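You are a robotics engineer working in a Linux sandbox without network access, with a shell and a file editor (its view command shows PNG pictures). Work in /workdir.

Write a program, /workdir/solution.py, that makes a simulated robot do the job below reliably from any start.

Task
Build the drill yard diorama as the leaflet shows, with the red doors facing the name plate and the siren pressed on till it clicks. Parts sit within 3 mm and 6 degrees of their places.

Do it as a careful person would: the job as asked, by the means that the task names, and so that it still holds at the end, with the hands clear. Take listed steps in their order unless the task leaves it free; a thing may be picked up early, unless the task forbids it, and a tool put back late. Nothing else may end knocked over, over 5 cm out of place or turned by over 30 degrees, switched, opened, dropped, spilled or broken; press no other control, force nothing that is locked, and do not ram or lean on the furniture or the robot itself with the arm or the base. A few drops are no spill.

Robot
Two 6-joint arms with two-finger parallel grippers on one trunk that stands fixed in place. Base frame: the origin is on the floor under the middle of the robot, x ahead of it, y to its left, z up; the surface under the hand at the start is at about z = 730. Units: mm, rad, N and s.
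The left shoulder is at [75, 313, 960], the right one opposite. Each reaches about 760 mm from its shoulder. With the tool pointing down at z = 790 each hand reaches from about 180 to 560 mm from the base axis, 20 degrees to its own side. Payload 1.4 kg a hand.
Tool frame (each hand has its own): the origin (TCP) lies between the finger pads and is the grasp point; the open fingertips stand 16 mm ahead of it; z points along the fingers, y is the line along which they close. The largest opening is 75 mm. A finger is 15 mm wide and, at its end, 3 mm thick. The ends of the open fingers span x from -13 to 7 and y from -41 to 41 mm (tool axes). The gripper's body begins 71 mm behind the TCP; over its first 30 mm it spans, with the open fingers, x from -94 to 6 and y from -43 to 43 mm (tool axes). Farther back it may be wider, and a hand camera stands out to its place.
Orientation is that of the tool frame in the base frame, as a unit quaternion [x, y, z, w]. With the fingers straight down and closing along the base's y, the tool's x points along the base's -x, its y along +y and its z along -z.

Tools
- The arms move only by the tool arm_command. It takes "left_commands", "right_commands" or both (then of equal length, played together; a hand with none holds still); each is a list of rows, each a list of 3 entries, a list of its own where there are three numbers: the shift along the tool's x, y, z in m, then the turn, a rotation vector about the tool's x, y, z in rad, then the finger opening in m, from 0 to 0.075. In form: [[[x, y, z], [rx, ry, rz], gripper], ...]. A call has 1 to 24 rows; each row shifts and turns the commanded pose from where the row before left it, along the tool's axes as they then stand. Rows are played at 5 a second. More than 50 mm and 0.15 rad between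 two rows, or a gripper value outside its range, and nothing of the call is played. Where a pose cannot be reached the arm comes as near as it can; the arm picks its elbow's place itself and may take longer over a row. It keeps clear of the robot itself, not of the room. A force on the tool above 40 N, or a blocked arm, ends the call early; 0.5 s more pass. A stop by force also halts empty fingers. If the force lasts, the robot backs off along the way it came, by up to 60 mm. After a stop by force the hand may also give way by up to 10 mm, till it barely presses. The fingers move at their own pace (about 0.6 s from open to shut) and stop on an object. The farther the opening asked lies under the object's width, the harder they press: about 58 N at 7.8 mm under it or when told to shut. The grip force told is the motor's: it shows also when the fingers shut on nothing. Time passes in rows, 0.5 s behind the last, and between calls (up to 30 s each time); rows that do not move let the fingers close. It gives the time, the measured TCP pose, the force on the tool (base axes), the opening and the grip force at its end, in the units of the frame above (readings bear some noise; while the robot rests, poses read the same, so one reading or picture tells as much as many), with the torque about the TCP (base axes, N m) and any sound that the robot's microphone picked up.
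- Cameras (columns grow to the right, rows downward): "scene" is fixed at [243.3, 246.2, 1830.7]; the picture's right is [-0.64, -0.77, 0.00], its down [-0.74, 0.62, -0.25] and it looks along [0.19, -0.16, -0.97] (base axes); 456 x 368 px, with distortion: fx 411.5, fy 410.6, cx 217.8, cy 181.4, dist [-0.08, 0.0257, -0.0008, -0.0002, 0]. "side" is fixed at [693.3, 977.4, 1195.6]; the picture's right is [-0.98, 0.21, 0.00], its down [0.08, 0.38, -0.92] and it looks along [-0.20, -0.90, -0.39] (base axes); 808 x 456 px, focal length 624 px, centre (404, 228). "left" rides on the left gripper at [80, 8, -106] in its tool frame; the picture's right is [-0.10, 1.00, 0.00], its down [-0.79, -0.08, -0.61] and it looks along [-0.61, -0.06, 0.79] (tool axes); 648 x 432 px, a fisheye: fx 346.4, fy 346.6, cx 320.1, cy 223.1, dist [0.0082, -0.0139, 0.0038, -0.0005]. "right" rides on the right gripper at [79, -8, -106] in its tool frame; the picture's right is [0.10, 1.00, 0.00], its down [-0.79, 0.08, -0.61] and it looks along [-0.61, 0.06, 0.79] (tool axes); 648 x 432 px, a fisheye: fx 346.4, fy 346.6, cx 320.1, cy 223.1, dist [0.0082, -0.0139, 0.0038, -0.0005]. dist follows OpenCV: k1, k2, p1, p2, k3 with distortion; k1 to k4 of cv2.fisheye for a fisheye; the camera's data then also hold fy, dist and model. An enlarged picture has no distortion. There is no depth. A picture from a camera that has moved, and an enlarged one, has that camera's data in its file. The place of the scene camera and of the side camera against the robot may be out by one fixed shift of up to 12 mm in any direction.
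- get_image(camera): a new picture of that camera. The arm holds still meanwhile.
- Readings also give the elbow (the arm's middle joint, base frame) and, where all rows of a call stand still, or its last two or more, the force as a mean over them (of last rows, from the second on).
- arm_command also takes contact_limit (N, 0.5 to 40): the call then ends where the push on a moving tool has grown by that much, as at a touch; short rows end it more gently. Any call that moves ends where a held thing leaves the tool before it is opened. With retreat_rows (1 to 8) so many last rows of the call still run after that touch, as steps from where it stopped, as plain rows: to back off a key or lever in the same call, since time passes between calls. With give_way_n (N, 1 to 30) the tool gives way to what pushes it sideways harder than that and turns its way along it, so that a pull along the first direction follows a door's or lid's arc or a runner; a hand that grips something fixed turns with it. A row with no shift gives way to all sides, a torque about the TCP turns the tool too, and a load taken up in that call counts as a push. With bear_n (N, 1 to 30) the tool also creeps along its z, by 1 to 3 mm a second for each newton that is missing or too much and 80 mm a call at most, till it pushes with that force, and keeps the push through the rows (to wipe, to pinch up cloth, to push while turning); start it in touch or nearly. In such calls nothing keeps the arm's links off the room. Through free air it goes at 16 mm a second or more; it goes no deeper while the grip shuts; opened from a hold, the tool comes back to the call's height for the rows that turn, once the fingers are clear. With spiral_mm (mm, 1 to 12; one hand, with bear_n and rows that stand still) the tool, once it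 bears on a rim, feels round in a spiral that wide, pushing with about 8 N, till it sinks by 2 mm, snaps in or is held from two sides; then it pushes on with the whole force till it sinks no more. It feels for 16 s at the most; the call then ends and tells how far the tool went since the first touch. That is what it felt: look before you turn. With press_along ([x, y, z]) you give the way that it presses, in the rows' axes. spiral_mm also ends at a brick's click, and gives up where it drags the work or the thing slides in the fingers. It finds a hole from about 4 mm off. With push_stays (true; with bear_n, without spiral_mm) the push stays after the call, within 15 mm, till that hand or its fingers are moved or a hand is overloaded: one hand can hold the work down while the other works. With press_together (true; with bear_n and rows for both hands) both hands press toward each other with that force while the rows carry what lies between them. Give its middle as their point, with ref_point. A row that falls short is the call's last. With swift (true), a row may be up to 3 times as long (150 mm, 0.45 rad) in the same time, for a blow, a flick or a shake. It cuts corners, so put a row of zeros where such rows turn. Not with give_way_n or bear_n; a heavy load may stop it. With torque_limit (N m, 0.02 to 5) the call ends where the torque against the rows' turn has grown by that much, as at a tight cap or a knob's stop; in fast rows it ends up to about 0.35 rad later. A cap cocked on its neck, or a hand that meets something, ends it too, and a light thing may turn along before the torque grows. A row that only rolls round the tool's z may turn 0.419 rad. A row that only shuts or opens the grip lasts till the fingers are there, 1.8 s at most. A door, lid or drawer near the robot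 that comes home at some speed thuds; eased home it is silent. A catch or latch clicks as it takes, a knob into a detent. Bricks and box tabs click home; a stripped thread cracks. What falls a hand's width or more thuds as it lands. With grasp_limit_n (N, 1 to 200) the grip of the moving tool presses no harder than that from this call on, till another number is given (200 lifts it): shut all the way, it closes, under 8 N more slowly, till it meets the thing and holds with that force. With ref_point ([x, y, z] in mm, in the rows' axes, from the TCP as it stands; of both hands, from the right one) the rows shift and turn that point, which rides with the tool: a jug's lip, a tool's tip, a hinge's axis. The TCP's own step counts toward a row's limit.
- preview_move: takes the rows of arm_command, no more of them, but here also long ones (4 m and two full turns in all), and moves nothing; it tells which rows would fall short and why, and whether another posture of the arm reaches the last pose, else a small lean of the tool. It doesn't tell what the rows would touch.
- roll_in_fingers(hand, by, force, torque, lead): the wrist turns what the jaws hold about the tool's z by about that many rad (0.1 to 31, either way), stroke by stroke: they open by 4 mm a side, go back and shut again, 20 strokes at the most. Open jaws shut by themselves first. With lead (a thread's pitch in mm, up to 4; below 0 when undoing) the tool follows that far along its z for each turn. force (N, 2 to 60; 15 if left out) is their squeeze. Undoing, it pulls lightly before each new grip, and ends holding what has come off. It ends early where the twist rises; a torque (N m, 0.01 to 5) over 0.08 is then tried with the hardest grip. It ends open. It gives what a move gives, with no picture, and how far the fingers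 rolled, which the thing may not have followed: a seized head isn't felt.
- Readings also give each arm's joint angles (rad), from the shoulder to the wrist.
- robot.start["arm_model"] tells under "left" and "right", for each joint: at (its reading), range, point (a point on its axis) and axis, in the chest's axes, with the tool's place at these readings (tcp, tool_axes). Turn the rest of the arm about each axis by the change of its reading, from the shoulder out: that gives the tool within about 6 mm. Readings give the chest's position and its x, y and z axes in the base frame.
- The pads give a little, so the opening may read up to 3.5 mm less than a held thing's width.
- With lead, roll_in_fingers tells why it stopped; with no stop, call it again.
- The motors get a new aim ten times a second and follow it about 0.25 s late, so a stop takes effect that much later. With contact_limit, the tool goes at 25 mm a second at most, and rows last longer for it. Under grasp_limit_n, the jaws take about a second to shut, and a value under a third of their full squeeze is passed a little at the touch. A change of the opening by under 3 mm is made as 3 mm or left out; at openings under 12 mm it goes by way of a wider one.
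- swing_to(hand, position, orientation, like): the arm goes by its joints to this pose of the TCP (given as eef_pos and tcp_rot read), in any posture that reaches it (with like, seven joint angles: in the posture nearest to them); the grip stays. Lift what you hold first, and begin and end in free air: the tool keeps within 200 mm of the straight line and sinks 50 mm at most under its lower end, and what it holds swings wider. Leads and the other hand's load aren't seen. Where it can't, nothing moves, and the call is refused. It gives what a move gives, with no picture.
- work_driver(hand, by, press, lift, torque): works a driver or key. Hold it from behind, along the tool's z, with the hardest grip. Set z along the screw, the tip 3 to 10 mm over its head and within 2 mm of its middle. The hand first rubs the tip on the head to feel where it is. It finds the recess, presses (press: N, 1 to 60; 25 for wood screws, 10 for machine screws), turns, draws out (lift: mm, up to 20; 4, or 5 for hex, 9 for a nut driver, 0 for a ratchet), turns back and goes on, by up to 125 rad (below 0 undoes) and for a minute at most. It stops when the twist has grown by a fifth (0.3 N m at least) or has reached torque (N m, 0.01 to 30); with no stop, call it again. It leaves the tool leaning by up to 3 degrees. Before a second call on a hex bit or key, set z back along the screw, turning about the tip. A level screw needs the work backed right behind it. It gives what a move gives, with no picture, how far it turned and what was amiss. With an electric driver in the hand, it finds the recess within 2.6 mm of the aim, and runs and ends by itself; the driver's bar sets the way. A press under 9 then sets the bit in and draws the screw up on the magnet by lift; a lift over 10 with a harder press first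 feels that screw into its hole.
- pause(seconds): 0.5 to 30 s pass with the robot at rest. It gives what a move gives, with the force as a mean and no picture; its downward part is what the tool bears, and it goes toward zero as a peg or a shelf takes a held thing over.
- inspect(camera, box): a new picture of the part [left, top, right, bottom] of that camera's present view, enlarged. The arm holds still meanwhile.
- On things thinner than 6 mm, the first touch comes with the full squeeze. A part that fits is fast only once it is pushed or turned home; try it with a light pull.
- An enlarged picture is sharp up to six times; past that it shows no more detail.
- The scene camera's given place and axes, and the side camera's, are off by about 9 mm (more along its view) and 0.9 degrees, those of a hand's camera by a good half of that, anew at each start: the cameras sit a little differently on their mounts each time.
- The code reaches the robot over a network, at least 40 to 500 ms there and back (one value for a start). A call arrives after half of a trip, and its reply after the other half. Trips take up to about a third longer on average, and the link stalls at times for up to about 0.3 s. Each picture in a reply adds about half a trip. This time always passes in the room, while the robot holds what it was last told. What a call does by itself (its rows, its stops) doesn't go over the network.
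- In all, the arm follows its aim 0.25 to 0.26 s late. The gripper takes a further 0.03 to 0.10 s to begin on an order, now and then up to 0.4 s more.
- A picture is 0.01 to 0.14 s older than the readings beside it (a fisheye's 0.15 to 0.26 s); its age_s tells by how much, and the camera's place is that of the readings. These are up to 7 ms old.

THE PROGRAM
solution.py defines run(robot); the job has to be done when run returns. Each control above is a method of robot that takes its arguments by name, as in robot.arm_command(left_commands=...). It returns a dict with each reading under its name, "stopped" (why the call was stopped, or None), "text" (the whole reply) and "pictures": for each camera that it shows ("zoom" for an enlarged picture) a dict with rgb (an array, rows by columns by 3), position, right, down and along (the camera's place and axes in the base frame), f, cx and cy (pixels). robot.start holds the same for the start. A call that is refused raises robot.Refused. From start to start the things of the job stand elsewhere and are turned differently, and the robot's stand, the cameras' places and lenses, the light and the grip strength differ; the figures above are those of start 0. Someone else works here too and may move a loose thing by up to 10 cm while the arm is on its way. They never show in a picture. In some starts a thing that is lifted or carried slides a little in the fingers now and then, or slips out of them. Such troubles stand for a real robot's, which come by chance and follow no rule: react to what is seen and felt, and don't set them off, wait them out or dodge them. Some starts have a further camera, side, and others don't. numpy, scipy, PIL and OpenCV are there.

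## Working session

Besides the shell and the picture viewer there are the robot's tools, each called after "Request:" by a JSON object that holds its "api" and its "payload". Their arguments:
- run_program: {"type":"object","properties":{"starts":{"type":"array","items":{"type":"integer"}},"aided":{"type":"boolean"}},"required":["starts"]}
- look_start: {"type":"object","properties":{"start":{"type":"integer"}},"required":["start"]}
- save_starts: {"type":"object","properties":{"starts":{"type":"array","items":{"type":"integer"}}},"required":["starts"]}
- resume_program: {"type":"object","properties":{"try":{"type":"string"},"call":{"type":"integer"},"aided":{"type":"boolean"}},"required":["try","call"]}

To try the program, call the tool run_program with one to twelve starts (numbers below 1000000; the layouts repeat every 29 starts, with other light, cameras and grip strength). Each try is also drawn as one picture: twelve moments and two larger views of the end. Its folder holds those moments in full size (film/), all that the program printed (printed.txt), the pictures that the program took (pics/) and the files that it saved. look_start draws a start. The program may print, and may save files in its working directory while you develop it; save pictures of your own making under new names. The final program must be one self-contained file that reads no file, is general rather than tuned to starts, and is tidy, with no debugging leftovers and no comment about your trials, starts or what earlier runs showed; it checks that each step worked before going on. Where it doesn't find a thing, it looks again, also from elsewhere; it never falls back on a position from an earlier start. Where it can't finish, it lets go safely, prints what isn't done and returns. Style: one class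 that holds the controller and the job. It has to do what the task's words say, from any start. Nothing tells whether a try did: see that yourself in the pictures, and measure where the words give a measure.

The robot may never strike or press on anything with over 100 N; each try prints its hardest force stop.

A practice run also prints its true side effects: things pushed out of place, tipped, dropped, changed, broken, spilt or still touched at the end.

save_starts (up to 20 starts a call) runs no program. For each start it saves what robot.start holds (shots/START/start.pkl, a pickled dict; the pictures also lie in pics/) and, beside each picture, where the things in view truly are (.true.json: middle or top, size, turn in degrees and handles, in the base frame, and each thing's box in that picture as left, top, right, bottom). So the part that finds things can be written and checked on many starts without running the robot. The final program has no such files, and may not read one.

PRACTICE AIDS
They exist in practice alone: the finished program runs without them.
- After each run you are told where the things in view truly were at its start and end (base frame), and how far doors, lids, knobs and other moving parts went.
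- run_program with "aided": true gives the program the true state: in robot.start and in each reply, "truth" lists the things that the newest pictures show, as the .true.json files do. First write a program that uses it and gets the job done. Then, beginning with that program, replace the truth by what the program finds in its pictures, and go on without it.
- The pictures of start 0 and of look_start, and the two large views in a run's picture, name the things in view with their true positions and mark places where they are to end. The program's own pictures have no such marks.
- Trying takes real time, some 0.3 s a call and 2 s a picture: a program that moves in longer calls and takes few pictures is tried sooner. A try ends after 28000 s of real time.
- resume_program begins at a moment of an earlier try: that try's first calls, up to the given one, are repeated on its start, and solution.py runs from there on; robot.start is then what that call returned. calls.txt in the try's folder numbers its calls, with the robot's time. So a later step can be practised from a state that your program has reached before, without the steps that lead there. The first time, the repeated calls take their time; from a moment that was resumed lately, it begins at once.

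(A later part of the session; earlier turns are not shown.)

Request:
{"api": "run_program", "payload": {"starts": [4,8,9,12], "aided": true}}

```text
start 4: the program ran to its end; ended at 547 s after 258 calls; force stops 0; side effects: siren is still touched; picture: runs/018_start4/film.png
truly, at the start (base frame, mm): tower ground storey middle [343.0, 222.0, 768.0], turned -92.0 degrees; tower window storey middle [639.0, 161.0, 765.0], turned -114.0 degrees; tower window storey middle [609.0, 420.0, 768.0], turned 111.0 degrees; tower roof deck middle [380.0, 459.0, 754.0], turned 61.0 degrees; model pump house middle [482.0, -301.0, 763.0], turned 6.0 degrees; pump house roof middle [413.0, -99.0, 752.0], turned 58.0 degrees; model water butt middle [348.0, -208.0, 758.0], turned 165.0 degrees; model lantern post middle [492.0, -217.0, 787.0], turned -90.0 degrees; model lantern post middle [552.0, -217.0, 787.0], turned -90.0 degrees; model siren middle [285.0, -104.0, 740.0], turned -89.0 degrees; diorama base middle [462.0, 103.0, 750.0], turned -90.0 degrees; diorama project board middle [462.0, 103.0, 739.0], turned -90.0 degrees
truly, at the end (base frame, mm): tower ground storey middle [486.0, 175.0, 782.0], turned -90.0 degrees; tower window storey middle [486.0, 175.0, 832.0], turned 180.0 degrees; tower window storey middle [485.0, 175.0, 882.0], turned 90.0 degrees; tower roof deck middle [485.0, 175.0, 918.0], turned 90.0 degrees; model pump house middle [488.0, 75.0, 781.0], turned -90.0 degrees; pump house roof middle [489.0, 76.0, 814.0], turned 90.0 degrees; model water butt middle [496.0, -1.0, 772.0], turned -63.0 degrees; model lantern post middle [492.0, -217.0, 787.0], turned -90.0 degrees; model lantern post middle [552.0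, -217.0, 787.0], turned -90.0 degrees; model siren middle [489.0, 175.0, 958.0], turned 1.0 degrees; diorama base middle [462.0, 103.0, 750.0], turned -90.0 degrees; diorama project board middle [462.0, 103.0, 739.0], turned -90.0 degrees; diorama leaflet middle [781.0, 115.0, 863.0], turned -90.0 degrees
Setback: the left arm was stopped: stopped in row 4 (left hand): the held thing left the tool; the commanded pose is now the measured one
Setback: the left arm has no free way
Setback: the left arm has no free way
Setback: the left arm has no free way
Setback: the left arm has no free way
Setback: the siren is not to be seen in the fingers
^^
  File "<string>", line 71, in attempt
rec.Cap: setbacks

done 7 real 2205 cpu 173 sim 545

start 8: the program ran to its end; ended at 757 s after 438 calls; force stops 0; side effects: none; picture: runs/018_start8/film.png
truly, at the start (base frame, mm): tower ground storey middle [333.0, 28.0, 768.0], turned 72.0 degrees; tower window storey middle [583.0, 344.0, 768.0], turned 89.0 degrees; tower window storey middle [435.0, 408.0, 765.0], turned 41.0 degrees; tower roof deck middle [333.0, 323.0, 754.0], turned -73.0 degrees; model pump house middle [616.0, -29.0, 767.0], turned -90.0 degrees; pump house roof middle [467.0, -212.0, 752.0], turned -90.0 degrees; model water butt middle [422.0, -408.0, 744.0], turned 6.0 degrees; model lantern post middle [492.0, -317.0, 787.0], turned -90.0 degrees; model lantern post middle [552.0, -317.0, 787.0], turned -90.0 degrees; model siren middle [323.0, -114.0, 748.0], turned 32.0 degrees; diorama base middle [462.0, 3.0, 750.0], turned -90.0 degrees; diorama project board middle [462.0, 3.0, 739.0], turned -90.0 degrees
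truly, at the end (base frame, mm): tower ground storey middle [486.0, 75.0, 782.0], turned -90.0 degrees; tower window storey middle [486.0, 75.0, 832.0], turned 0.0 degrees; tower window storey middle [485.0, 74.0, 882.0], turned 0.0 degrees; tower roof deck middle [485.0, 75.0, 918.0], turned 0.0 degrees; model pump house middle [488.0, -25.0, 781.0], turned -90.0 degrees; pump house roof middle [487.0, -25.0, 814.0], turned -90.0 degrees; model water butt middle [496.0, -101.0, 772.0], turned 59.0 degrees; model lantern post middle [416.0, 111.0, 792.0], turned -167.0 degrees; model lantern post middle [416.0, -105.0, 792.0], turned -61.0 degrees; model siren middle [485.0, 75.0, 936.0], turned -87.0 degrees; diorama base middle [462.0, 3.0, 750.0], turned -90.0 degrees; diorama project board middle [462.0, 3.0, 739.0], turned -90.0 degrees
Setback: the left arm does not reach that far
The diorama is built.
done 10 real 3065 cpu 120 sim 756

start 9: the program ran to its end; ended at 130 s after 46 calls; force stops 0; side effects: none; picture: runs/018_start9/film.png
truly, at the start (base frame, mm): tower ground storey middle [362.0, 303.0, 768.0], turned -90.0 degrees; tower window storey middle [541.0, 224.0, 768.0], turned 27.0 degrees; tower window storey middle [565.0, 109.0, 768.0], turned -10.0 degrees; tower roof deck middle [335.0, 474.0, 754.0], turned 55.0 degrees; model pump house middle [585.0, -198.0, 765.0], turned 7.0 degrees; pump house roof middle [248.0, -57.0, 752.0], turned 157.0 degrees; model water butt middle [346.0, -236.0, 758.0], turned -166.0 degrees; model lantern post middle [442.0, -217.0, 787.0], turned -90.0 degrees; model lantern post middle [502.0, -217.0, 787.0], turned -90.0 degrees; model siren middle [242.0, 23.0,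 739.0], turned 49.0 degrees; diorama base middle [412.0, 103.0, 750.0], turned -90.0 degrees; diorama project board middle [412.0, 103.0, 739.0], turned -90.0 degrees
truly, at the end (base frame, mm): tower ground storey middle [362.0, 303.0, 768.0], turned -90.0 degrees; tower window storey middle [541.0, 224.0, 768.0], turned 27.0 degrees; tower window storey middle [565.0, 109.0, 768.0], turned -10.0 degrees; tower roof deck middle [335.0, 474.0, 754.0], turned 55.0 degrees; model pump house middle [585.0, -198.0, 765.0], turned 7.0 degrees; pump house roof middle [248.0, -57.0, 752.0], turned 157.0 degrees; model water butt middle [477.0, -45.0, 754.0], turned -95.0 degrees; model lantern post middle [442.0, -217.0, 787.0], turned -90.0 degrees; model lantern post middle [502.0, -217.0, 787.0], turned -90.0 degrees; model siren middle [242.0, 23.0, 739.0], turned 49.0 degrees; diorama base middle [412.0, 103.0, 750.0], turned -90.0 degrees; diorama project board middle [412.0, 103.0, 739.0], turned -90.0 degrees; diorama leaflet middle [744.0, 168.0, 863.0], turned -88.0 degrees
Setback: the right arm was stopped: stopped in row 13 (right hand): the held thing left the tool; the commanded pose is now the measured one
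Setback: no hand can take the water butt to its place
Setback: no hand can take the water butt to its place
Setback: no hand can take the water butt to its place
Setback: no hand can take the water butt to its place
Setback: no hand can take the water butt to its place
^^
  File "<string>", line 71, in attempt
rec.Cap: setbacks

done 0 real 424 cpu 53 sim 130

start 12: the program ran to its end; ended at 428 s after 330 calls; force stops 0; side effects: none; picture: runs/018_start12/film.png
truly, at the start (base frame, mm): tower ground storey middle [308.0, 255.0, 768.0], turned 89.0 degrees; tower window storey middle [543.0, 116.0, 768.0], turned -31.0 degrees; tower window storey middle [520.0, 421.0, 768.0], turned -169.0 degrees; tower roof deck middle [321.0, 370.0, 754.0], turned -59.0 degrees; model pump house middle [542.0, -79.0, 767.0], turned -85.0 degrees; pump house roof middle [243.0, -18.0, 751.0], turned 179.0 degrees; model water butt middle [328.0, -291.0, 758.0], turned -88.0 degrees; model lantern post middle [442.0, -267.0, 787.0], turned -90.0 degrees; model lantern post middle [502.0, -267.0, 787.0], turned -90.0 degrees; model siren middle [384.0, -171.0, 748.0], turned 28.0 degrees; diorama base middle [412.0, 53.0, 750.0], turned -90.0 degrees; diorama project board middle [412.0, 53.0, 739.0], turned -90.0 degrees
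truly, at the end (base frame, mm): tower ground storey middle [436.0, 125.0, 782.0], turned -90.0 degrees; tower window storey middle [436.0, 125.0, 832.0], turned 0.0 degrees; tower window storey middle [436.0, 124.0, 882.0], turned -90.0 degrees; tower roof deck middle [436.0, 124.0, 918.0], turned -90.0 degrees; model pump house middle [438.0, 25.0, 781.0], turned -90.0 degrees; pump house roof middle [437.0, 25.0, 814.0], turned -90.0 degrees; model water butt middle [446.0, -51.0, 772.0], turned -134.0 degrees; model lantern post middle [366.0, 162.0, 792.0], turned -179.0 degrees; model lantern post middle [366.0, -55.0, 792.0], turned -45.0 degrees; model siren middle [436.0, 124.0, 936.0], turned 105.0 degrees; diorama base middle [412.0, 53.0, 750.0], turned -90.0 degrees
Setback: the left arm was stopped: stopped in row 2 (left hand): the arm was blocked; the commanded pose is now the measured one
The diorama is built.
done 10 real 1885 cpu 75 sim 427
```

```bash
cd /workdir/runs; cat 018_start9/trace.txt | cut -c1-220 | tail -60
```

```text
 25    53   see right base 0.51/201 1.7mm 0.4d
 25    53  pick water butt water butt
 25    53   plan_pick water butt water butt 
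 25    53     -> right at [ 352.9 -236.7  732.8] pinch [ 0.  0. 19.] tilt 1 
 27    58   see right board 0.38/248 4.7mm 0.6d; water  0.45/255 1.4mm 2.2d; lanter 0.53/141 2.3mm 3.8d
 27    58   reconsider right water butt
 30    63   see right water  0.46/255 0.7mm 0.4d; NO lanter 0.17/50 0.1mm 0.7d
 30    63     miss [ 0.1 -0.3 -1.9] [ 0.4 -0.1  0.1] 1.0 step [ 0  6  0 -5  0  5]
 31    66   grip 0 -> 28.6
 33    68   see right 
 34    68   see right 
 34    68     load 0.31 [ 1.4  0.  25.3] axis [   2   -1 -100] anchor [ 1.4  0.  25.3]
 34    68  put right water butt
 34    68   plan_put right water butt
 34    68     -> base [452.7  -1.4 747.4] tilt 1
 35    75   lose water butt
 35    75   !! RuntimeError('the right arm was stopped: stopped in row 13 (right hand): the held thing left the tool; the commanded pose is now the measured one')
 35    75  withdraw left
 35    75  withdraw right
 36    76   grip 35 -> 35.1
 37    78  seek water butt
 39    80   see right base 0.47/202 2.2mm 0.3d
 39    80   found ('water butt', [484, -45, 745], 0.14)
 39    80  pick water butt water butt
 39    80   plan_pick water butt water butt 
 39    80     -> right at [465.3 -44.5 742.9] pinch [ 0. -0. 25.] tilt 14 
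 41    94   see right base 0.48/198 1.2mm 0.2d; water  0.50/237 2.8mm 8.1d
 41    94   reconsider right water butt
 42    94   plan_pick water butt water butt 
 42    94   !! RuntimeError('no hand can take the water butt to its place')
 42    94  withdraw left
 42    94  withdraw right
 43   104  pick water butt water butt
 43   104   plan_pick water butt water butt 
 43   104   !! RuntimeError('no hand can take the water butt to its place')
 43   104  withdraw left
 43   104  withdraw right
 44   113  pick water butt water butt
 44   113   plan_pick water butt water butt 
 44   113   !! RuntimeError('no hand can take the water butt to its place')
 44   113  withdraw left
 44   113  withdraw right
 45   122  pick water butt water butt
 45   122   plan_pick water butt water butt 
 45   122   !! RuntimeError('no hand can take the water butt to its place')
 45   122  withdraw left
 45   122  withdraw right
 46   130  pick water butt water butt
 46   130   plan_pick water butt water butt 
 46   130   !! RuntimeError('no hand can take the water butt to its place')
 46   130  Traceback (most recent call last):
  File "solution.py", line 1804, in run
    b.build()
    ~~~~~~~^^
  File "solution.py", line 1784, in build
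    if not self.attempt(self.proceed):
           ~~~~~~~~~~~~^^^^^^^^^^^^^^
  File "<string>", line 71, in attempt
rec.Cap: setbacks
```

```bash
cd /workdir/runs; grep -n "pick siren" 018_start4/trace.txt; awk '/pick siren/{f=1} f' 018_start4/trace.txt | cut -c1-200 | head -130
```

```text
334:236   390  pick siren siren
335:236   390   plan_pick siren siren 
339:240   402   plan_pick siren siren 
236   390  pick siren siren
236   390   plan_pick siren siren 
236   390     -> left at [ 278.1 -112.1  727.8] pinch [-2.9 -0.8 10. ] tilt 16 
239   402   see left siren 0.57/96 1.0mm 4.6d
239   402   reconsider left siren
240   402   plan_pick siren siren 
240   402     -> left at [ 289.5 -109.8  739. ] pinch [ 0.  3. 10.] tilt 2 
242   424   see left base 0.38/35 2.2mm 0.2d; board 0.61/185 2.0mm 0.2d; siren 0.59/151 2.8mm 0.8d
242   424   reconsider left siren
245   427   see left base 0.38/16 0.9mm 0.1d; board 0.63/180 1.8mm 0.2d; siren 0.61/167 1.4mm 0.3d
245   427     miss [ 1.   1.4 -3.9] [ 0.5 -0.  -0.3] 3.1 step [ 0 10  0 -4  9 -4]
246   429     miss [ 0.8 -0.3 -0.1] [-0.   0.2 -0.2] 0.7 step [ 0  0  0  0  4 -9]
247   432   grip 0 -> 19.2
249   433   see left base 0.45/41 1.4mm 0.2d
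250   433   see left 
250   433     load 0.12 [ 1.1  0.6 16.2] axis [-99  -1 -13] anchor [ 1.1  0.6 16.2]
250   433  put left siren
250   433   plan_put left siren
250   433     -> roof deck [487.6 162.4 919.4] tilt 82
250   433   !! RuntimeError('the left arm has no free way')
250   433  withdraw left
251   456  withdraw right
251   456  put left siren
251   456   plan_put left siren
251   456     -> roof deck [487.6 162.4 919.4] tilt 82
251   456   !! RuntimeError('the left arm has no free way')
251   456  withdraw left
252   476  withdraw right
252   476  put left siren
252   476   plan_put left siren
252   476     -> roof deck [487.6 162.4 919.4] tilt 82
252   476   !! RuntimeError('the left arm has no free way')
252   476  withdraw left
253   499  withdraw right
253   499  put left siren
253   499   plan_put left siren
253   499     -> roof deck [487.6 162.4 919.4] tilt 82
253   499   !! RuntimeError('the left arm has no free way')
253   499  withdraw left
254   520  withdraw right
254   520  put left siren
254   520   plan_put left siren
254   520     -> roof deck [487.6 162.4 919.4] tilt 82
257   546   see left roof d 0.43/228 2.0mm 0.6d
258   546   see left roof d 0.54/243 0.5mm 0.2d
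258   546     load 0.12 [ 1.1  0.6 16.2] axis [-99  -1 -13] anchor [ 1.1  0.6 16.2]
258   546   !! RuntimeError('the siren is not to be seen in the fingers')
258   546  Traceback (most recent call last):
  File "solution.py", line 1804, in run
    b.build()
    ~~~~~~~^^
  File "solution.py", line 1784, in build
    if not self.attempt(self.proceed):
           ~~~~~~~~~~~~^^^^^^^^^^^^^^
  File "<string>", line 71, in attempt
rec.Cap: setbacks
```

View /workdir/runs/018_start8/film.png

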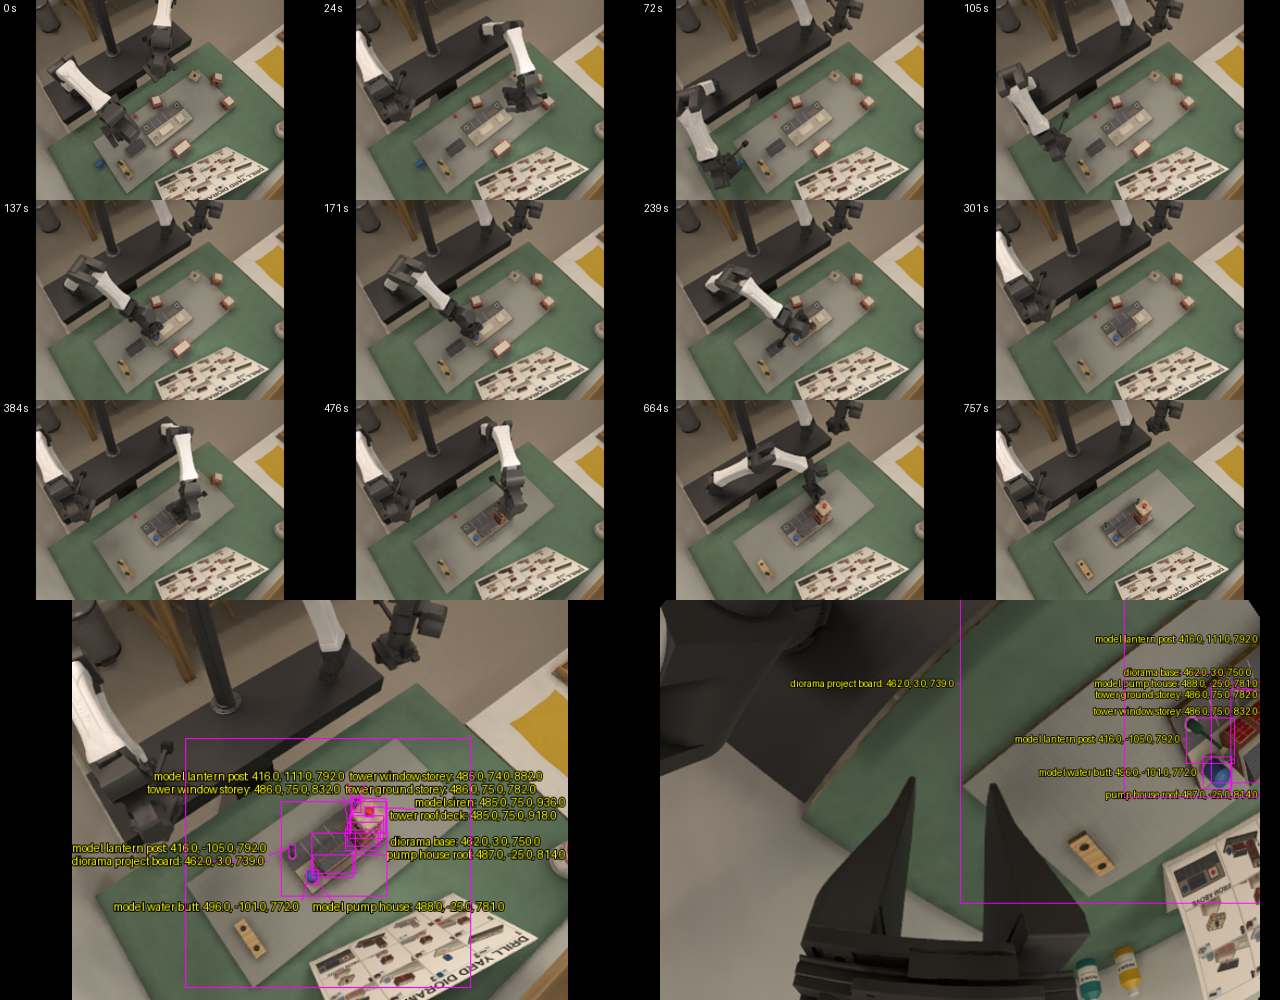

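```bash
cd /workdir/runs; grep -n "!!" 018_start*/trace.txt | cut -c1-170 | grep -v start9; awk '/lose/{c++} c>=1' 018_start4/trace.txt | head -5;  grep -n -B14 -A50 "left the tool" 018_start4/trace.txt | cut -c1-180
```

```text
018_start4/trace.txt:159:124   212   !! RuntimeError('the left arm was stopped: stopped in row 4 (left hand): the held thing left the tool; the commanded pose is now the 
018_start4/trace.txt:353:250   433   !! RuntimeError('the left arm has no free way')
018_start4/trace.txt:359:251   456   !! RuntimeError('the left arm has no free way')
018_start4/trace.txt:365:252   476   !! RuntimeError('the left arm has no free way')
018_start4/trace.txt:371:253   499   !! RuntimeError('the left arm has no free way')
018_start4/trace.txt:380:258   546   !! RuntimeError('the siren is not to be seen in the fingers')
018_start8/trace.txt:446:308   509   !! RuntimeError('the left arm does not reach that far')
124   212   lose roof
124   212   !! RuntimeError('the left arm was stopped: stopped in row 4 (left hand): the held thing left the tool; the commanded pose is now the measured one')
124   212  withdraw left
125   213   grip 69.2 -> 69.2
126   215  withdraw right
145-112   186   release right base
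146-114   189    grip 72 -> 71.6
147-116   191    see right base 0.48/242 3.4mm 0.4d; pump h 0.68/226 0.7mm 0.2d
148-116   191    misfit [ 0.3 -0.6  1. ] 0.5d
149-116   191  SEATED pump house
150-116   191  pick roof roof
151-116   191   plan_pick roof roof 
152-116   191     -> left at [ 405.6 -107.7  735.8] pinch [16.  0.  8.] tilt 0 
153-119   203   see left base 0.38/236 4.0mm 0.5d; board 0.61/240 2.6mm 0.4d; roof 0.62/244 1.0mm 0.9d; NO pump h 0.48/32 0.2mm 0.1d
154-121   206   see left base 0.33/248 2.0mm 0.3d; roof 0.59/238 0.8mm 0.3d; NO siren 0.21/25 0.2mm 0.2d
155-121   206     miss [-1.7 -1.9 -1.5] [ 0.2  0.4 -0.1] 2.4 step [  0   4   0  -4 -14   0]
156-122   208     miss [-0.3 -1.3  1.7] [ 0.3  0.  -0. ] 1.5 step [ 0  0  0  0 -7  9]
157-123   210   grip 0 -> 57.6
158-124   212   lose roof
159:124   212   !! RuntimeError('the left arm was stopped: stopped in row 4 (left hand): the held thing left the tool; the commanded pose is now the measured one')
160-124   212  withdraw left
161-125   213   grip 69.2 -> 69.2
162-126   215  withdraw right
163-126   215  seek roof
164-129   224   see right base 0.43/235 3.5mm 0.4d; NO pump h 0.56/38 0.1mm 0.2d
165-129   224   found ('roof', [406, -109, 748], 1.0)
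166-129   224  pick roof roof
167-129   224   plan_pick roof roof 
168-129   224     -> left at [ 406.  -108.6  734.6] pinch [0. 0. 8.] tilt 23 
169-132   233   see left base 0.38/160 4.4mm 0.7d; roof 0.67/234 1.6mm 0.7d
170-134   236   see left base 0.38/159 1.7mm 0.2d; roof 0.63/230 0.2mm 0.3d; NO siren 0.22/16 0.2mm 0.1d
171-134   236     miss [-1.6 -3.3 -0.1] [-0.4 -0.5 -0.3] 3.1 step [  0   0   0  -4 -18  -6]
172-135   238     miss [-0.7 -0.6 -0.5] [ 0.6 -0.9  0.1] 1.0 step [ 0  0  0  0 -4  0]
173-136   240   grip 0 -> 57.6
174-138   242   see left base 0.33/141 1.7mm 0.3d
175-138   242     load 0.47 [-1.3 -0.2  7.2] axis [-40   0 -91] anchor [-0.8 -0.   8.4]
176-138   242  put left roof
177-138   242   plan_put left roof
178-138   242     -> pump house [486.7  62.6 795.9] tilt 24
179-140   245   see left base 0.66/219 1.4mm 0.1d; pump h 0.61/231 0.1mm 0.2d
180-140   245     load 0.39 [-1.2 -0.2  7.1] axis [-41   0 -91] anchor [-1.3 -0.2  7.2]
181-140   245   aim left 
182-142   248    see left base 0.60/250 0.7mm 0.2d; pump h 0.50/254 0.1mm 0.1d
183-142   248      load 0.39 [-1.2 -0.2  7.2] axis [-41   0 -91] anchor [-1.3 -0.2  7.2]
184-142   248      miss [ 0.5 -0.9  0.2] [ 0.4 -0.  -0.2] 1.3 step [  0   0   0   0  -4 -12]
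185-142   248   lower left 
186-144   250    see left base 0.61/250 0.6mm 0.1d; pump h 0.52/253 0.2mm 0.0d
187-144   250      load 0.38 [-1.3 -0.2  7.2] axis [-40   0 -91] anchor [-1.3 -0.2  7.2]
188-144   250      misfit [-0.7  0.4  7.2] 0.7d
189-144   250      miss [ 0.7 -0.4 -9.7] [ 0.3 -0.7 -0.1] 12.2 step [  0  21   0 -15   0  -6]
190-146   253    see left base 0.61/251 0.7mm 0.2d; pump h 0.64/204 0.1mm 0.0d
191-146   253      load 0.40 [-1.3 -0.2  7.2] axis [-41   0 -91] anchor [-1.3 -0.2  7.2]
192-146   253      misfit [ 0.1 -0.5  0.6] 0.8d
193-146   253   release left pump house
194-148   256    grip 75 -> 75.2
195-150   258    see left base 0.60/250 1.8mm 0.2d; roof 0.66/233 1.2mm 0.8d; NO ground 0.78/38 0.1mm 0.0d
196-150   258    misfit [ 0.2 -0.5 -0.1] 0.2d
197-150   258  SEATED roof
198-150   258  pick ground storey ground storey
199-150   258   plan_pick ground storey ground storey 
200-150   258     -> left at [345.9 214.7 735.6] pinch [ 0.  0. 26.] tilt 1 
201-153   267   see left base 0.56/221 4.1mm 0.5d; ground 0.60/226 0.5mm 0.5d
202-155   270   see left base 0.51/221 2.3mm 0.3d; ground 0.60/221 0.5mm 0.3d; NO pump h 0.70/48 0.3mm 0.0d
203-155   270     miss [ 0.  -0.6 -2.8] [ 0.8  0.1 -0. ] 1.4 step [ 0 11  0 -9 -3  0]
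204-156   273   grip 0 -> 55.6
205-158   274   see left base 0.55/223 1.0mm 0.1d
206-158   274     load 0.43 [ 1.6  0.3 11.7] axis [   1    0 -100] anchor [ 1.2  0.1 12.2]
207-158   274  put left ground storey
208-158   274   plan_put left ground storey
209-158   274     -> base [487.3 162.5 746.7] tilt 1
```

```bash
cd /workdir/dev; python3 show.py 018_start4 245 249 250 257 258 cols=3 w=560; cat show.py
```

```text
"""show.py RUN n n n ... : pictures of those calls with the filter's belief drawn in."""
from lib import *
import zlib
def stream(d):
    f=open(d+'/log.pk','rb'); n=0
    while True:
        try: b=pickle.load(f)
        except EOFError: return
        yield n,b; n+=1
def calls(d,ns):
    out={}
    for n,b in stream(d):
        if n in ns: out[n]=pickle.loads(zlib.decompress(b))
        if n>=max(ns): break
    return out
def studies(d):
    f=open(d+'/trace.txt.pk','rb'); S={}
    while True:
        try: s=pickle.load(f); S[s[0]]=s
        except EOFError: return S
KINDS={k.name:k for k in (BASE,BOARD,TABLE,LEAFLET,TRUNK,STOREY,GROUND,WINDOW,HOUSE,ROOF,DECK,SIREN,BUTT,POST)}
if __name__=='__main__':
    d=glob.glob('/workdir/runs/'+sys.argv[1])[0]; opts=[a for a in sys.argv[2:] if '=' in a]; ns=[int(a) for a in sys.argv[2:] if '=' not in a]
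    o=dict(a.split('=') for a in opts); C=calls(d,ns); S=studies(d); ims=[]
    for n in ns:
        name,k,r=C[n]; v=view_of(list(r['pictures'].values())[-1])
        if n in S and 'raw' not in o:
            _,T,f,c,things,tool=S[n][:6]; v.T=T
            th=[(KINDS[a].form,b) for a,b in things if a not in('table','trunk')]
            if tool: th.append((fingers(round(tool[1])),tool[0]))
            im=overlay(v,th,up=2)
        else: im=cv2.resize((255*(v.rgb/255.)**.8).astype('u1'),None,fx=2,fy=2,interpolation=cv2.INTER_CUBIC)
        if 'crop' in o:
            a,b,c_,d_=[2*int(x) for x in o['crop'].split(',')]; im=im[b:d_,a:c_]
        ims.append(im)
    cols=int(o.get('cols',2)); mont(ims,'/tmp/s.png',cols=cols,w=int(o.get('w',1500//cols)),labels=ns)
```

View /tmp/s.png

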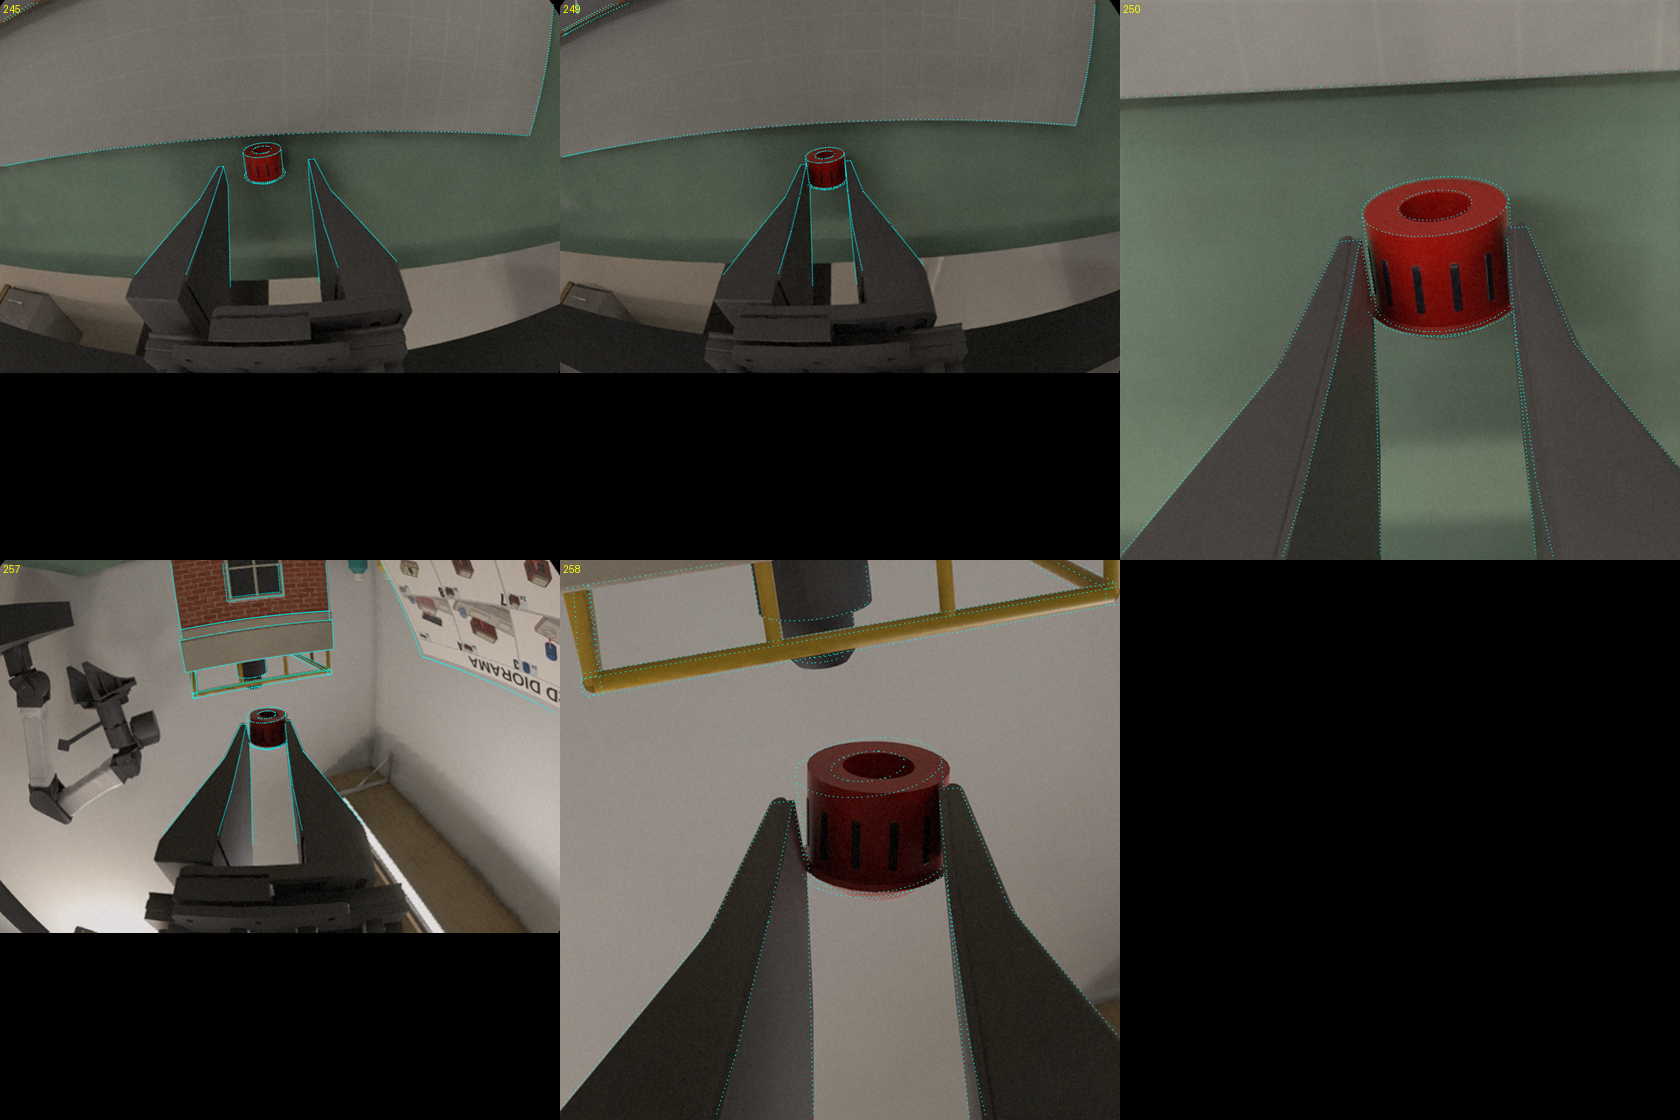

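```bash
cd /workdir/runs; for s in 8 12; do echo == $s; grep -E "^ *[0-9]+ +[0-9]+  (pick|put|seek|walk|survey|review|SEATED|withdraw)|lower|press|!!" 018_start$s/trace.txt | awk '{printf "%s/%s %s %s; ", $1,$2,$3,$4}'; echo; done; cat ../dev/inhand.py ../dev/tt.py ../dev/st.py
```

```text
== 8
0/0 seek_base ; 4/7 survey ; 26/59 pick water; 35/82 put right; 41/96 lower right; 49/105 pick water; 60/123 put right; 69/137 lower right; 84/154 lower right; 99/171 lower right; 114/188 lower right; 125/202 SEATED water; 125/202 pick pump; 134/220 put right; 142/233 lower right; 150/245 SEATED pump; 150/245 pick roof; 159/260 put right; 175/282 lower right; 183/294 SEATED roof; 183/294 pick ground; 192/316 put left; 201/333 lower left; 209/344 SEATED ground; 209/344 pick window; 216/358 put left; 230/378 lower left; 238/390 SEATED window; 238/390 pick window; 247/407 put left; 251/415 lower left; 259/427 SEATED window; 259/427 pick roof; 267/442 put left; 277/458 lower left; 287/473 lower left; 295/485 SEATED roof; 295/485 pick siren; 305/502 put left; 308/509 !! RuntimeError('the; 308/509 withdraw left; 309/514 withdraw right; 309/514 put left; 318/545 lower left; 326/556 pick siren; 336/574 put left; 345/588 lower left; 348/592 press left; 361/610 SEATED siren; 361/610 pick lantern; 370/630 put right; 384/656 lower right; 394/671 SEATED lantern; 394/671 pick lantern; 409/706 put right; 418/718 lower right; 428/733 SEATED lantern; 428/733 review ; 
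== 12
0/0 seek_base ; 4/6 survey ; 25/46 pick water; 38/70 put right; 44/76 lower right; 55/85 SEATED water; 55/85 pick pump; 64/102 put right; 74/113 lower right; 82/122 SEATED pump; 82/122 pick roof; 91/139 put left; 97/147 lower left; 105/156 SEATED roof; 105/156 pick ground; 112/165 put left; 117/175 lower left; 125/183 SEATED ground; 125/183 pick window; 132/193 put left; 136/198 lower left; 144/207 SEATED window; 144/207 pick window; 153/220 put left; 157/227 lower left; 165/236 SEATED window; 165/236 pick roof; 173/248 put left; 177/254 lower left; 185/263 SEATED roof; 185/263 pick siren; 196/278 put left; 208/291 lower left; 214/296 press left; 233/314 SEATED siren; 233/314 pick lantern; 243/330 put right; 266/355 lower right; 279/368 SEATED lantern; 279/368 pick lantern; 289/383 put right; 310/399 lower right; 320/409 SEATED lantern; 320/409 review ; 
"""inhand.py RUN name from to: believed and true middle of a load in the tool's frame."""
exec(open('/workdir/dev/lib.py').read())
exec('import zlib'+open('/workdir/dev/show.py').read().split("if __name__")[0].split('import zlib')[1])
d=glob.glob('/workdir/runs/'+sys.argv[1])[0]; S=studies(d); ns=[n for n in S if int(sys.argv[3])<=n<=int(sys.argv[4]) and S[n][5]]; C=calls(d,ns); B=None
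for n in ns:
    tr=C[n][2].get('truth') or []; B=[t for t in tr if t['name']=='diorama base'] or B; th=S[n][4]; tool=S[n][5][0]
    if not B: continue
    M=[T for a,T in th if a=='base'][0]@shift(BASE.middle)@spin(Z,-B[0]['yaw']*DEG)@shift(-np.array(B[0]['centre']))
    a,T=min([(a,T) for a,T in th if sys.argv[2] in a],key=lambda x:norm((x[1]-tool)[:3,3])); k=KINDS[a]
    t=min([t for t in tr if NAMES.get(t['name']) is k],key=lambda t:norm(t['centre']-T[:3,3]),default=None)
    print(n,'w %.0f'%S[n][5][1],at(inv(tool)@T,k.middle).round(1),'axis',(inv(tool)@T)[:3,2],'tilt %.0f'%(np.arccos(T[2,2])/DEG),'| true',t and at(inv(tool)@M,t['centre']).round(1),t and t['tilt'])
"""tt.py RUN name n n n: truth of a thing at those calls, against the base, with the belief."""
exec(open('/workdir/dev/lib.py').read())
exec('import zlib'+open('/workdir/dev/show.py').read().split("if __name__")[0].split('import zlib')[1])
d=glob.glob('/workdir/runs/'+sys.argv[1])[0]; ns=[int(a) for a in sys.argv[3:]]; C=calls(d,ns); S=studies(d)
for n in ns:
    tr=C[n][2].get('truth') or []; B=[t for t in tr if t['name']=='diorama base']
    print(n,[(t['centre'],t['yaw'],t['tilt']) for t in tr if sys.argv[2] in t['name']],'base',B and (B[0]['centre'],B[0]['yaw']))
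    if n in S:
        th=S[n][4]; b=[T for a,T in th if a=='base'][0]; off=np.array(B[0]['centre'])-at(b,BASE.middle) if B else 0
        print('    belief',[((at(T,KINDS[a].middle)+off).round(1).tolist(),round(np.arctan2(T[1,0],T[0,0])/DEG,1),round(np.arccos(T[2,2])/DEG,1)) for a,T in th if sys.argv[2] in a],'base yaw %.1f'%(np.arctan2(b[1,0],b[0,0])/DEG))
exec(open('/workdir/dev/lib.py').read())
exec('import zlib'+open('/workdir/dev/show.py').read().split("if __name__")[0].split('import zlib')[1])
exec(open('/workdir/dev/trace.py').read())
def state(run,n):
    b=Builder.__new__(Builder); restore(b,'/workdir/runs/%s/state_%03d.pk'%(run,n)); return b
```

```bash
cd /workdir/runs; awk '$1>=262 && $1<=335' 018_start8/trace.txt | cut -c1-170 | grep -v " see " | head -120
```

```text
263   436     miss [-0.5 -4.  -0.5] [-0.4 -0.2 -0.5] 3.4 step [-14   0   0   0   0  13]
264   438     miss [-0.9  0.1 -0.6] [-0.3 -0.3 -0.3] 0.8 step [ 0  0  0  4  0 -6]
265   441   grip 0 -> 57.5
267   442     load 0.27 [-0.9 -0.1  7.2] axis [-25   0 -97] anchor [-0.6  0.   7.2]
267   442  put left roof deck
267   442   plan_put left roof deck
267   442     -> window storey [484.2  70.2 899.1] tilt 15
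269   448     load 0.30 [-0.9 -0.1  7. ] axis [-24   0 -97] anchor [-0.9 -0.1  7.2]
269   448   aim left 
271   450      load 0.30 [-1.  -0.1  6.9] axis [-24   0 -97] anchor [-0.9 -0.1  7.2]
271   450      miss [-0.6  1.1  1.2] [ 0.1 -0.  -0.2] 2.0 step [ 0 -3  0  4  3 -4]
273   453      load 0.30 [-0.9 -0.1  7. ] axis [-24   0 -97] anchor [-0.9 -0.1  7.2]
273   453      miss [ 2.6 -0.9  0.1] [-0.2 -0.5 -0.2] 3.8 step [  0   0   0 -11   0  -7]
275   456      load 0.30 [-0.9 -0.1  7. ] axis [-24   0 -97] anchor [-0.9 -0.1  7.2]
275   456      miss [-1.2  0.8  2.4] [0.1 0.2 0.2] 2.7 step [ 0 -5  0  7  0  0]
277   458      load 0.30 [-0.9 -0.1  6.9] axis [-24   0 -97] anchor [-0.9 -0.1  7.2]
277   458      miss [ 1.3 -0.7  1.4] [0.  0.1 0.2] 1.9 step [ 0  0  0 -5  0  0]
277   458   lower left 
279   461      load 0.30 [-0.8 -0.1  7.1] axis [-23   0 -97] anchor [-0.9 -0.1  7.2]
279   461      misfit [-1.7  0.8  6.7] 0.2d
279   461      miss [ 1.7 -0.8 -9.2] [-0.1 -0.   0.1] 11.8 step [  0   0  37 -39   0   0]
280   464      F [0.9 0.3 7. ] [482.   70.1 928.2]
281   464      load 0.31 [-0.8 -0.1  7. ] axis [-23   0 -97] anchor [-0.9 -0.1  7.2]
281   464      misfit [0.4 0.4 6.1] 0.9d
281   464      miss [-0.4 -0.4 -8.6] [0.1 0.9 0.2] 10.9 step [ 0 19  0 -3  0  9]
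283   468      load 0.30 [-0.8 -0.1  7. ] axis [-23   0 -97] anchor [-0.9 -0.1  7.2]
283   468      misfit [ 0.8 -0.   5.7] 1.3d
283   468   aim left 
285   470      load 0.30 [-0.8 -0.1  7.1] axis [-23   0 -97] anchor [-0.9 -0.1  7.2]
285   470      miss [ 2.5 -0.4  1.2] [-0.2 -0.8  0.3] 3.3 step [ 0  0  0 -8  5  4]
287   473      load 0.29 [-0.8 -0.1  7. ] axis [-23   0 -97] anchor [-0.9 -0.1  7.2]
287   473      miss [-0.7  0.8  0.3] [-0.1  0.1 -0.1] 1.5 step [ 0  0  0  3  0 -5]
287   473   lower left 
289   476      load 0.29 [-0.8 -0.1  7.1] axis [-23   0 -97] anchor [-0.9 -0.1  7.2]
289   476      misfit [ 0.3 -0.4  3.6] 1.3d
289   476      miss [-0.3  0.4 -6.1] [-0.8 -1.1 -0.1] 7.7 step [  0   0  24 -19   0  -4]
291   479      load 0.30 [-0.8 -0.1  7.1] axis [-23   0 -97] anchor [-0.9 -0.1  7.2]
291   479      misfit [ 1.3 -0.8 -0.8] 1.0d
291   479   release left window storey
293   483    grip 75 -> 75.0
295   485    misfit [ 1.  -0.6 -1.6] 0.5d
295   485  SEATED roof deck
295   485  pick siren siren
295   485   plan_pick siren siren 
295   485     -> left at [ 317.2 -117.7  736. ] pinch [ 0. -0. 11.] tilt 14 
297   491   reconsider left siren
300   495     miss [ 0.9  3.1 -4.2] [ 0.  -0.7  0.3] 3.6 step [ 0  9  0  0 13  0]
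301   498     miss [0.8 0.1 1.3] [-0.9 -0.5  0.3] 1.1 step [0 0 0 0 5 9]
302   500   grip 0 -> 19.5
305   502     load 0.13 [-0.1  0.2 13.5] axis [-27   1 -96] anchor [-0.1  0.2 13.5]
305   502  put left siren
305   502   plan_put left siren
305   502     -> roof deck [484.1  69.4 923.2] tilt 16
308   509     load 0.09 [-0.   0.1 13.7] axis [-19  -1 -98] anchor [-0.   0.1 13.7]
308   509   aim left 
308   509   !! RuntimeError('the left arm does not reach that far')
308   509  withdraw left
309   514  withdraw right
309   514  put left siren
309   514   plan_put left siren
309   514     -> board [340.4 163.6 736. ] tilt 11
312   538     load 0.11 [-0.1  0.3 13.8] axis [-19   3 -98] anchor [-0.   0.1 13.7]
312   538   aim left 
315   541      load 0.12 [-0.   0.2 13.6] axis [-27   1 -96] anchor [-0.   0.1 13.7]
315   541      miss [-1.7 -0.  -0.8] [-3.6  3.8 -0. ] 3.8 step [ 49  17 -30  50 -84 -47]
318   545      load 0.11 [-0.1  0.2 13.5] axis [-27   1 -96] anchor [-0.   0.1 13.7]
318   545      miss [-3.4  1.6 -2.4] [ 0.4  0.4 -0. ] 1.6 step [0 8 0 7 0 0]
318   545   lower left 
321   549      load 0.12 [-0.1  0.2 13.5] axis [-27   1 -96] anchor [-0.   0.1 13.7]
321   549      misfit [ 2.3 -1.   0.5] 0.6d
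321   549   release left board
323   554    grip 40 -> 39.5
325   556    reconsider left siren
326   556  pick siren siren
326   556   plan_pick siren siren 
326   556     -> left at [342.7 162.4 735.8] pinch [ 0.8 -2.9 10. ] tilt 15 
328   563   reconsider left siren
331   568     miss [-2.4  3.3 -2.6] [ 0.4 -0.2 -0. ] 3.7 step [ 0  8  0  7 10  0]
332   570     miss [ 1.2 -0.  -0. ] [-0.5 -1.  -0.1] 1.1 step [ 0  0  0 -5  0 -8]
333   573   grip 0 -> 19.5
```

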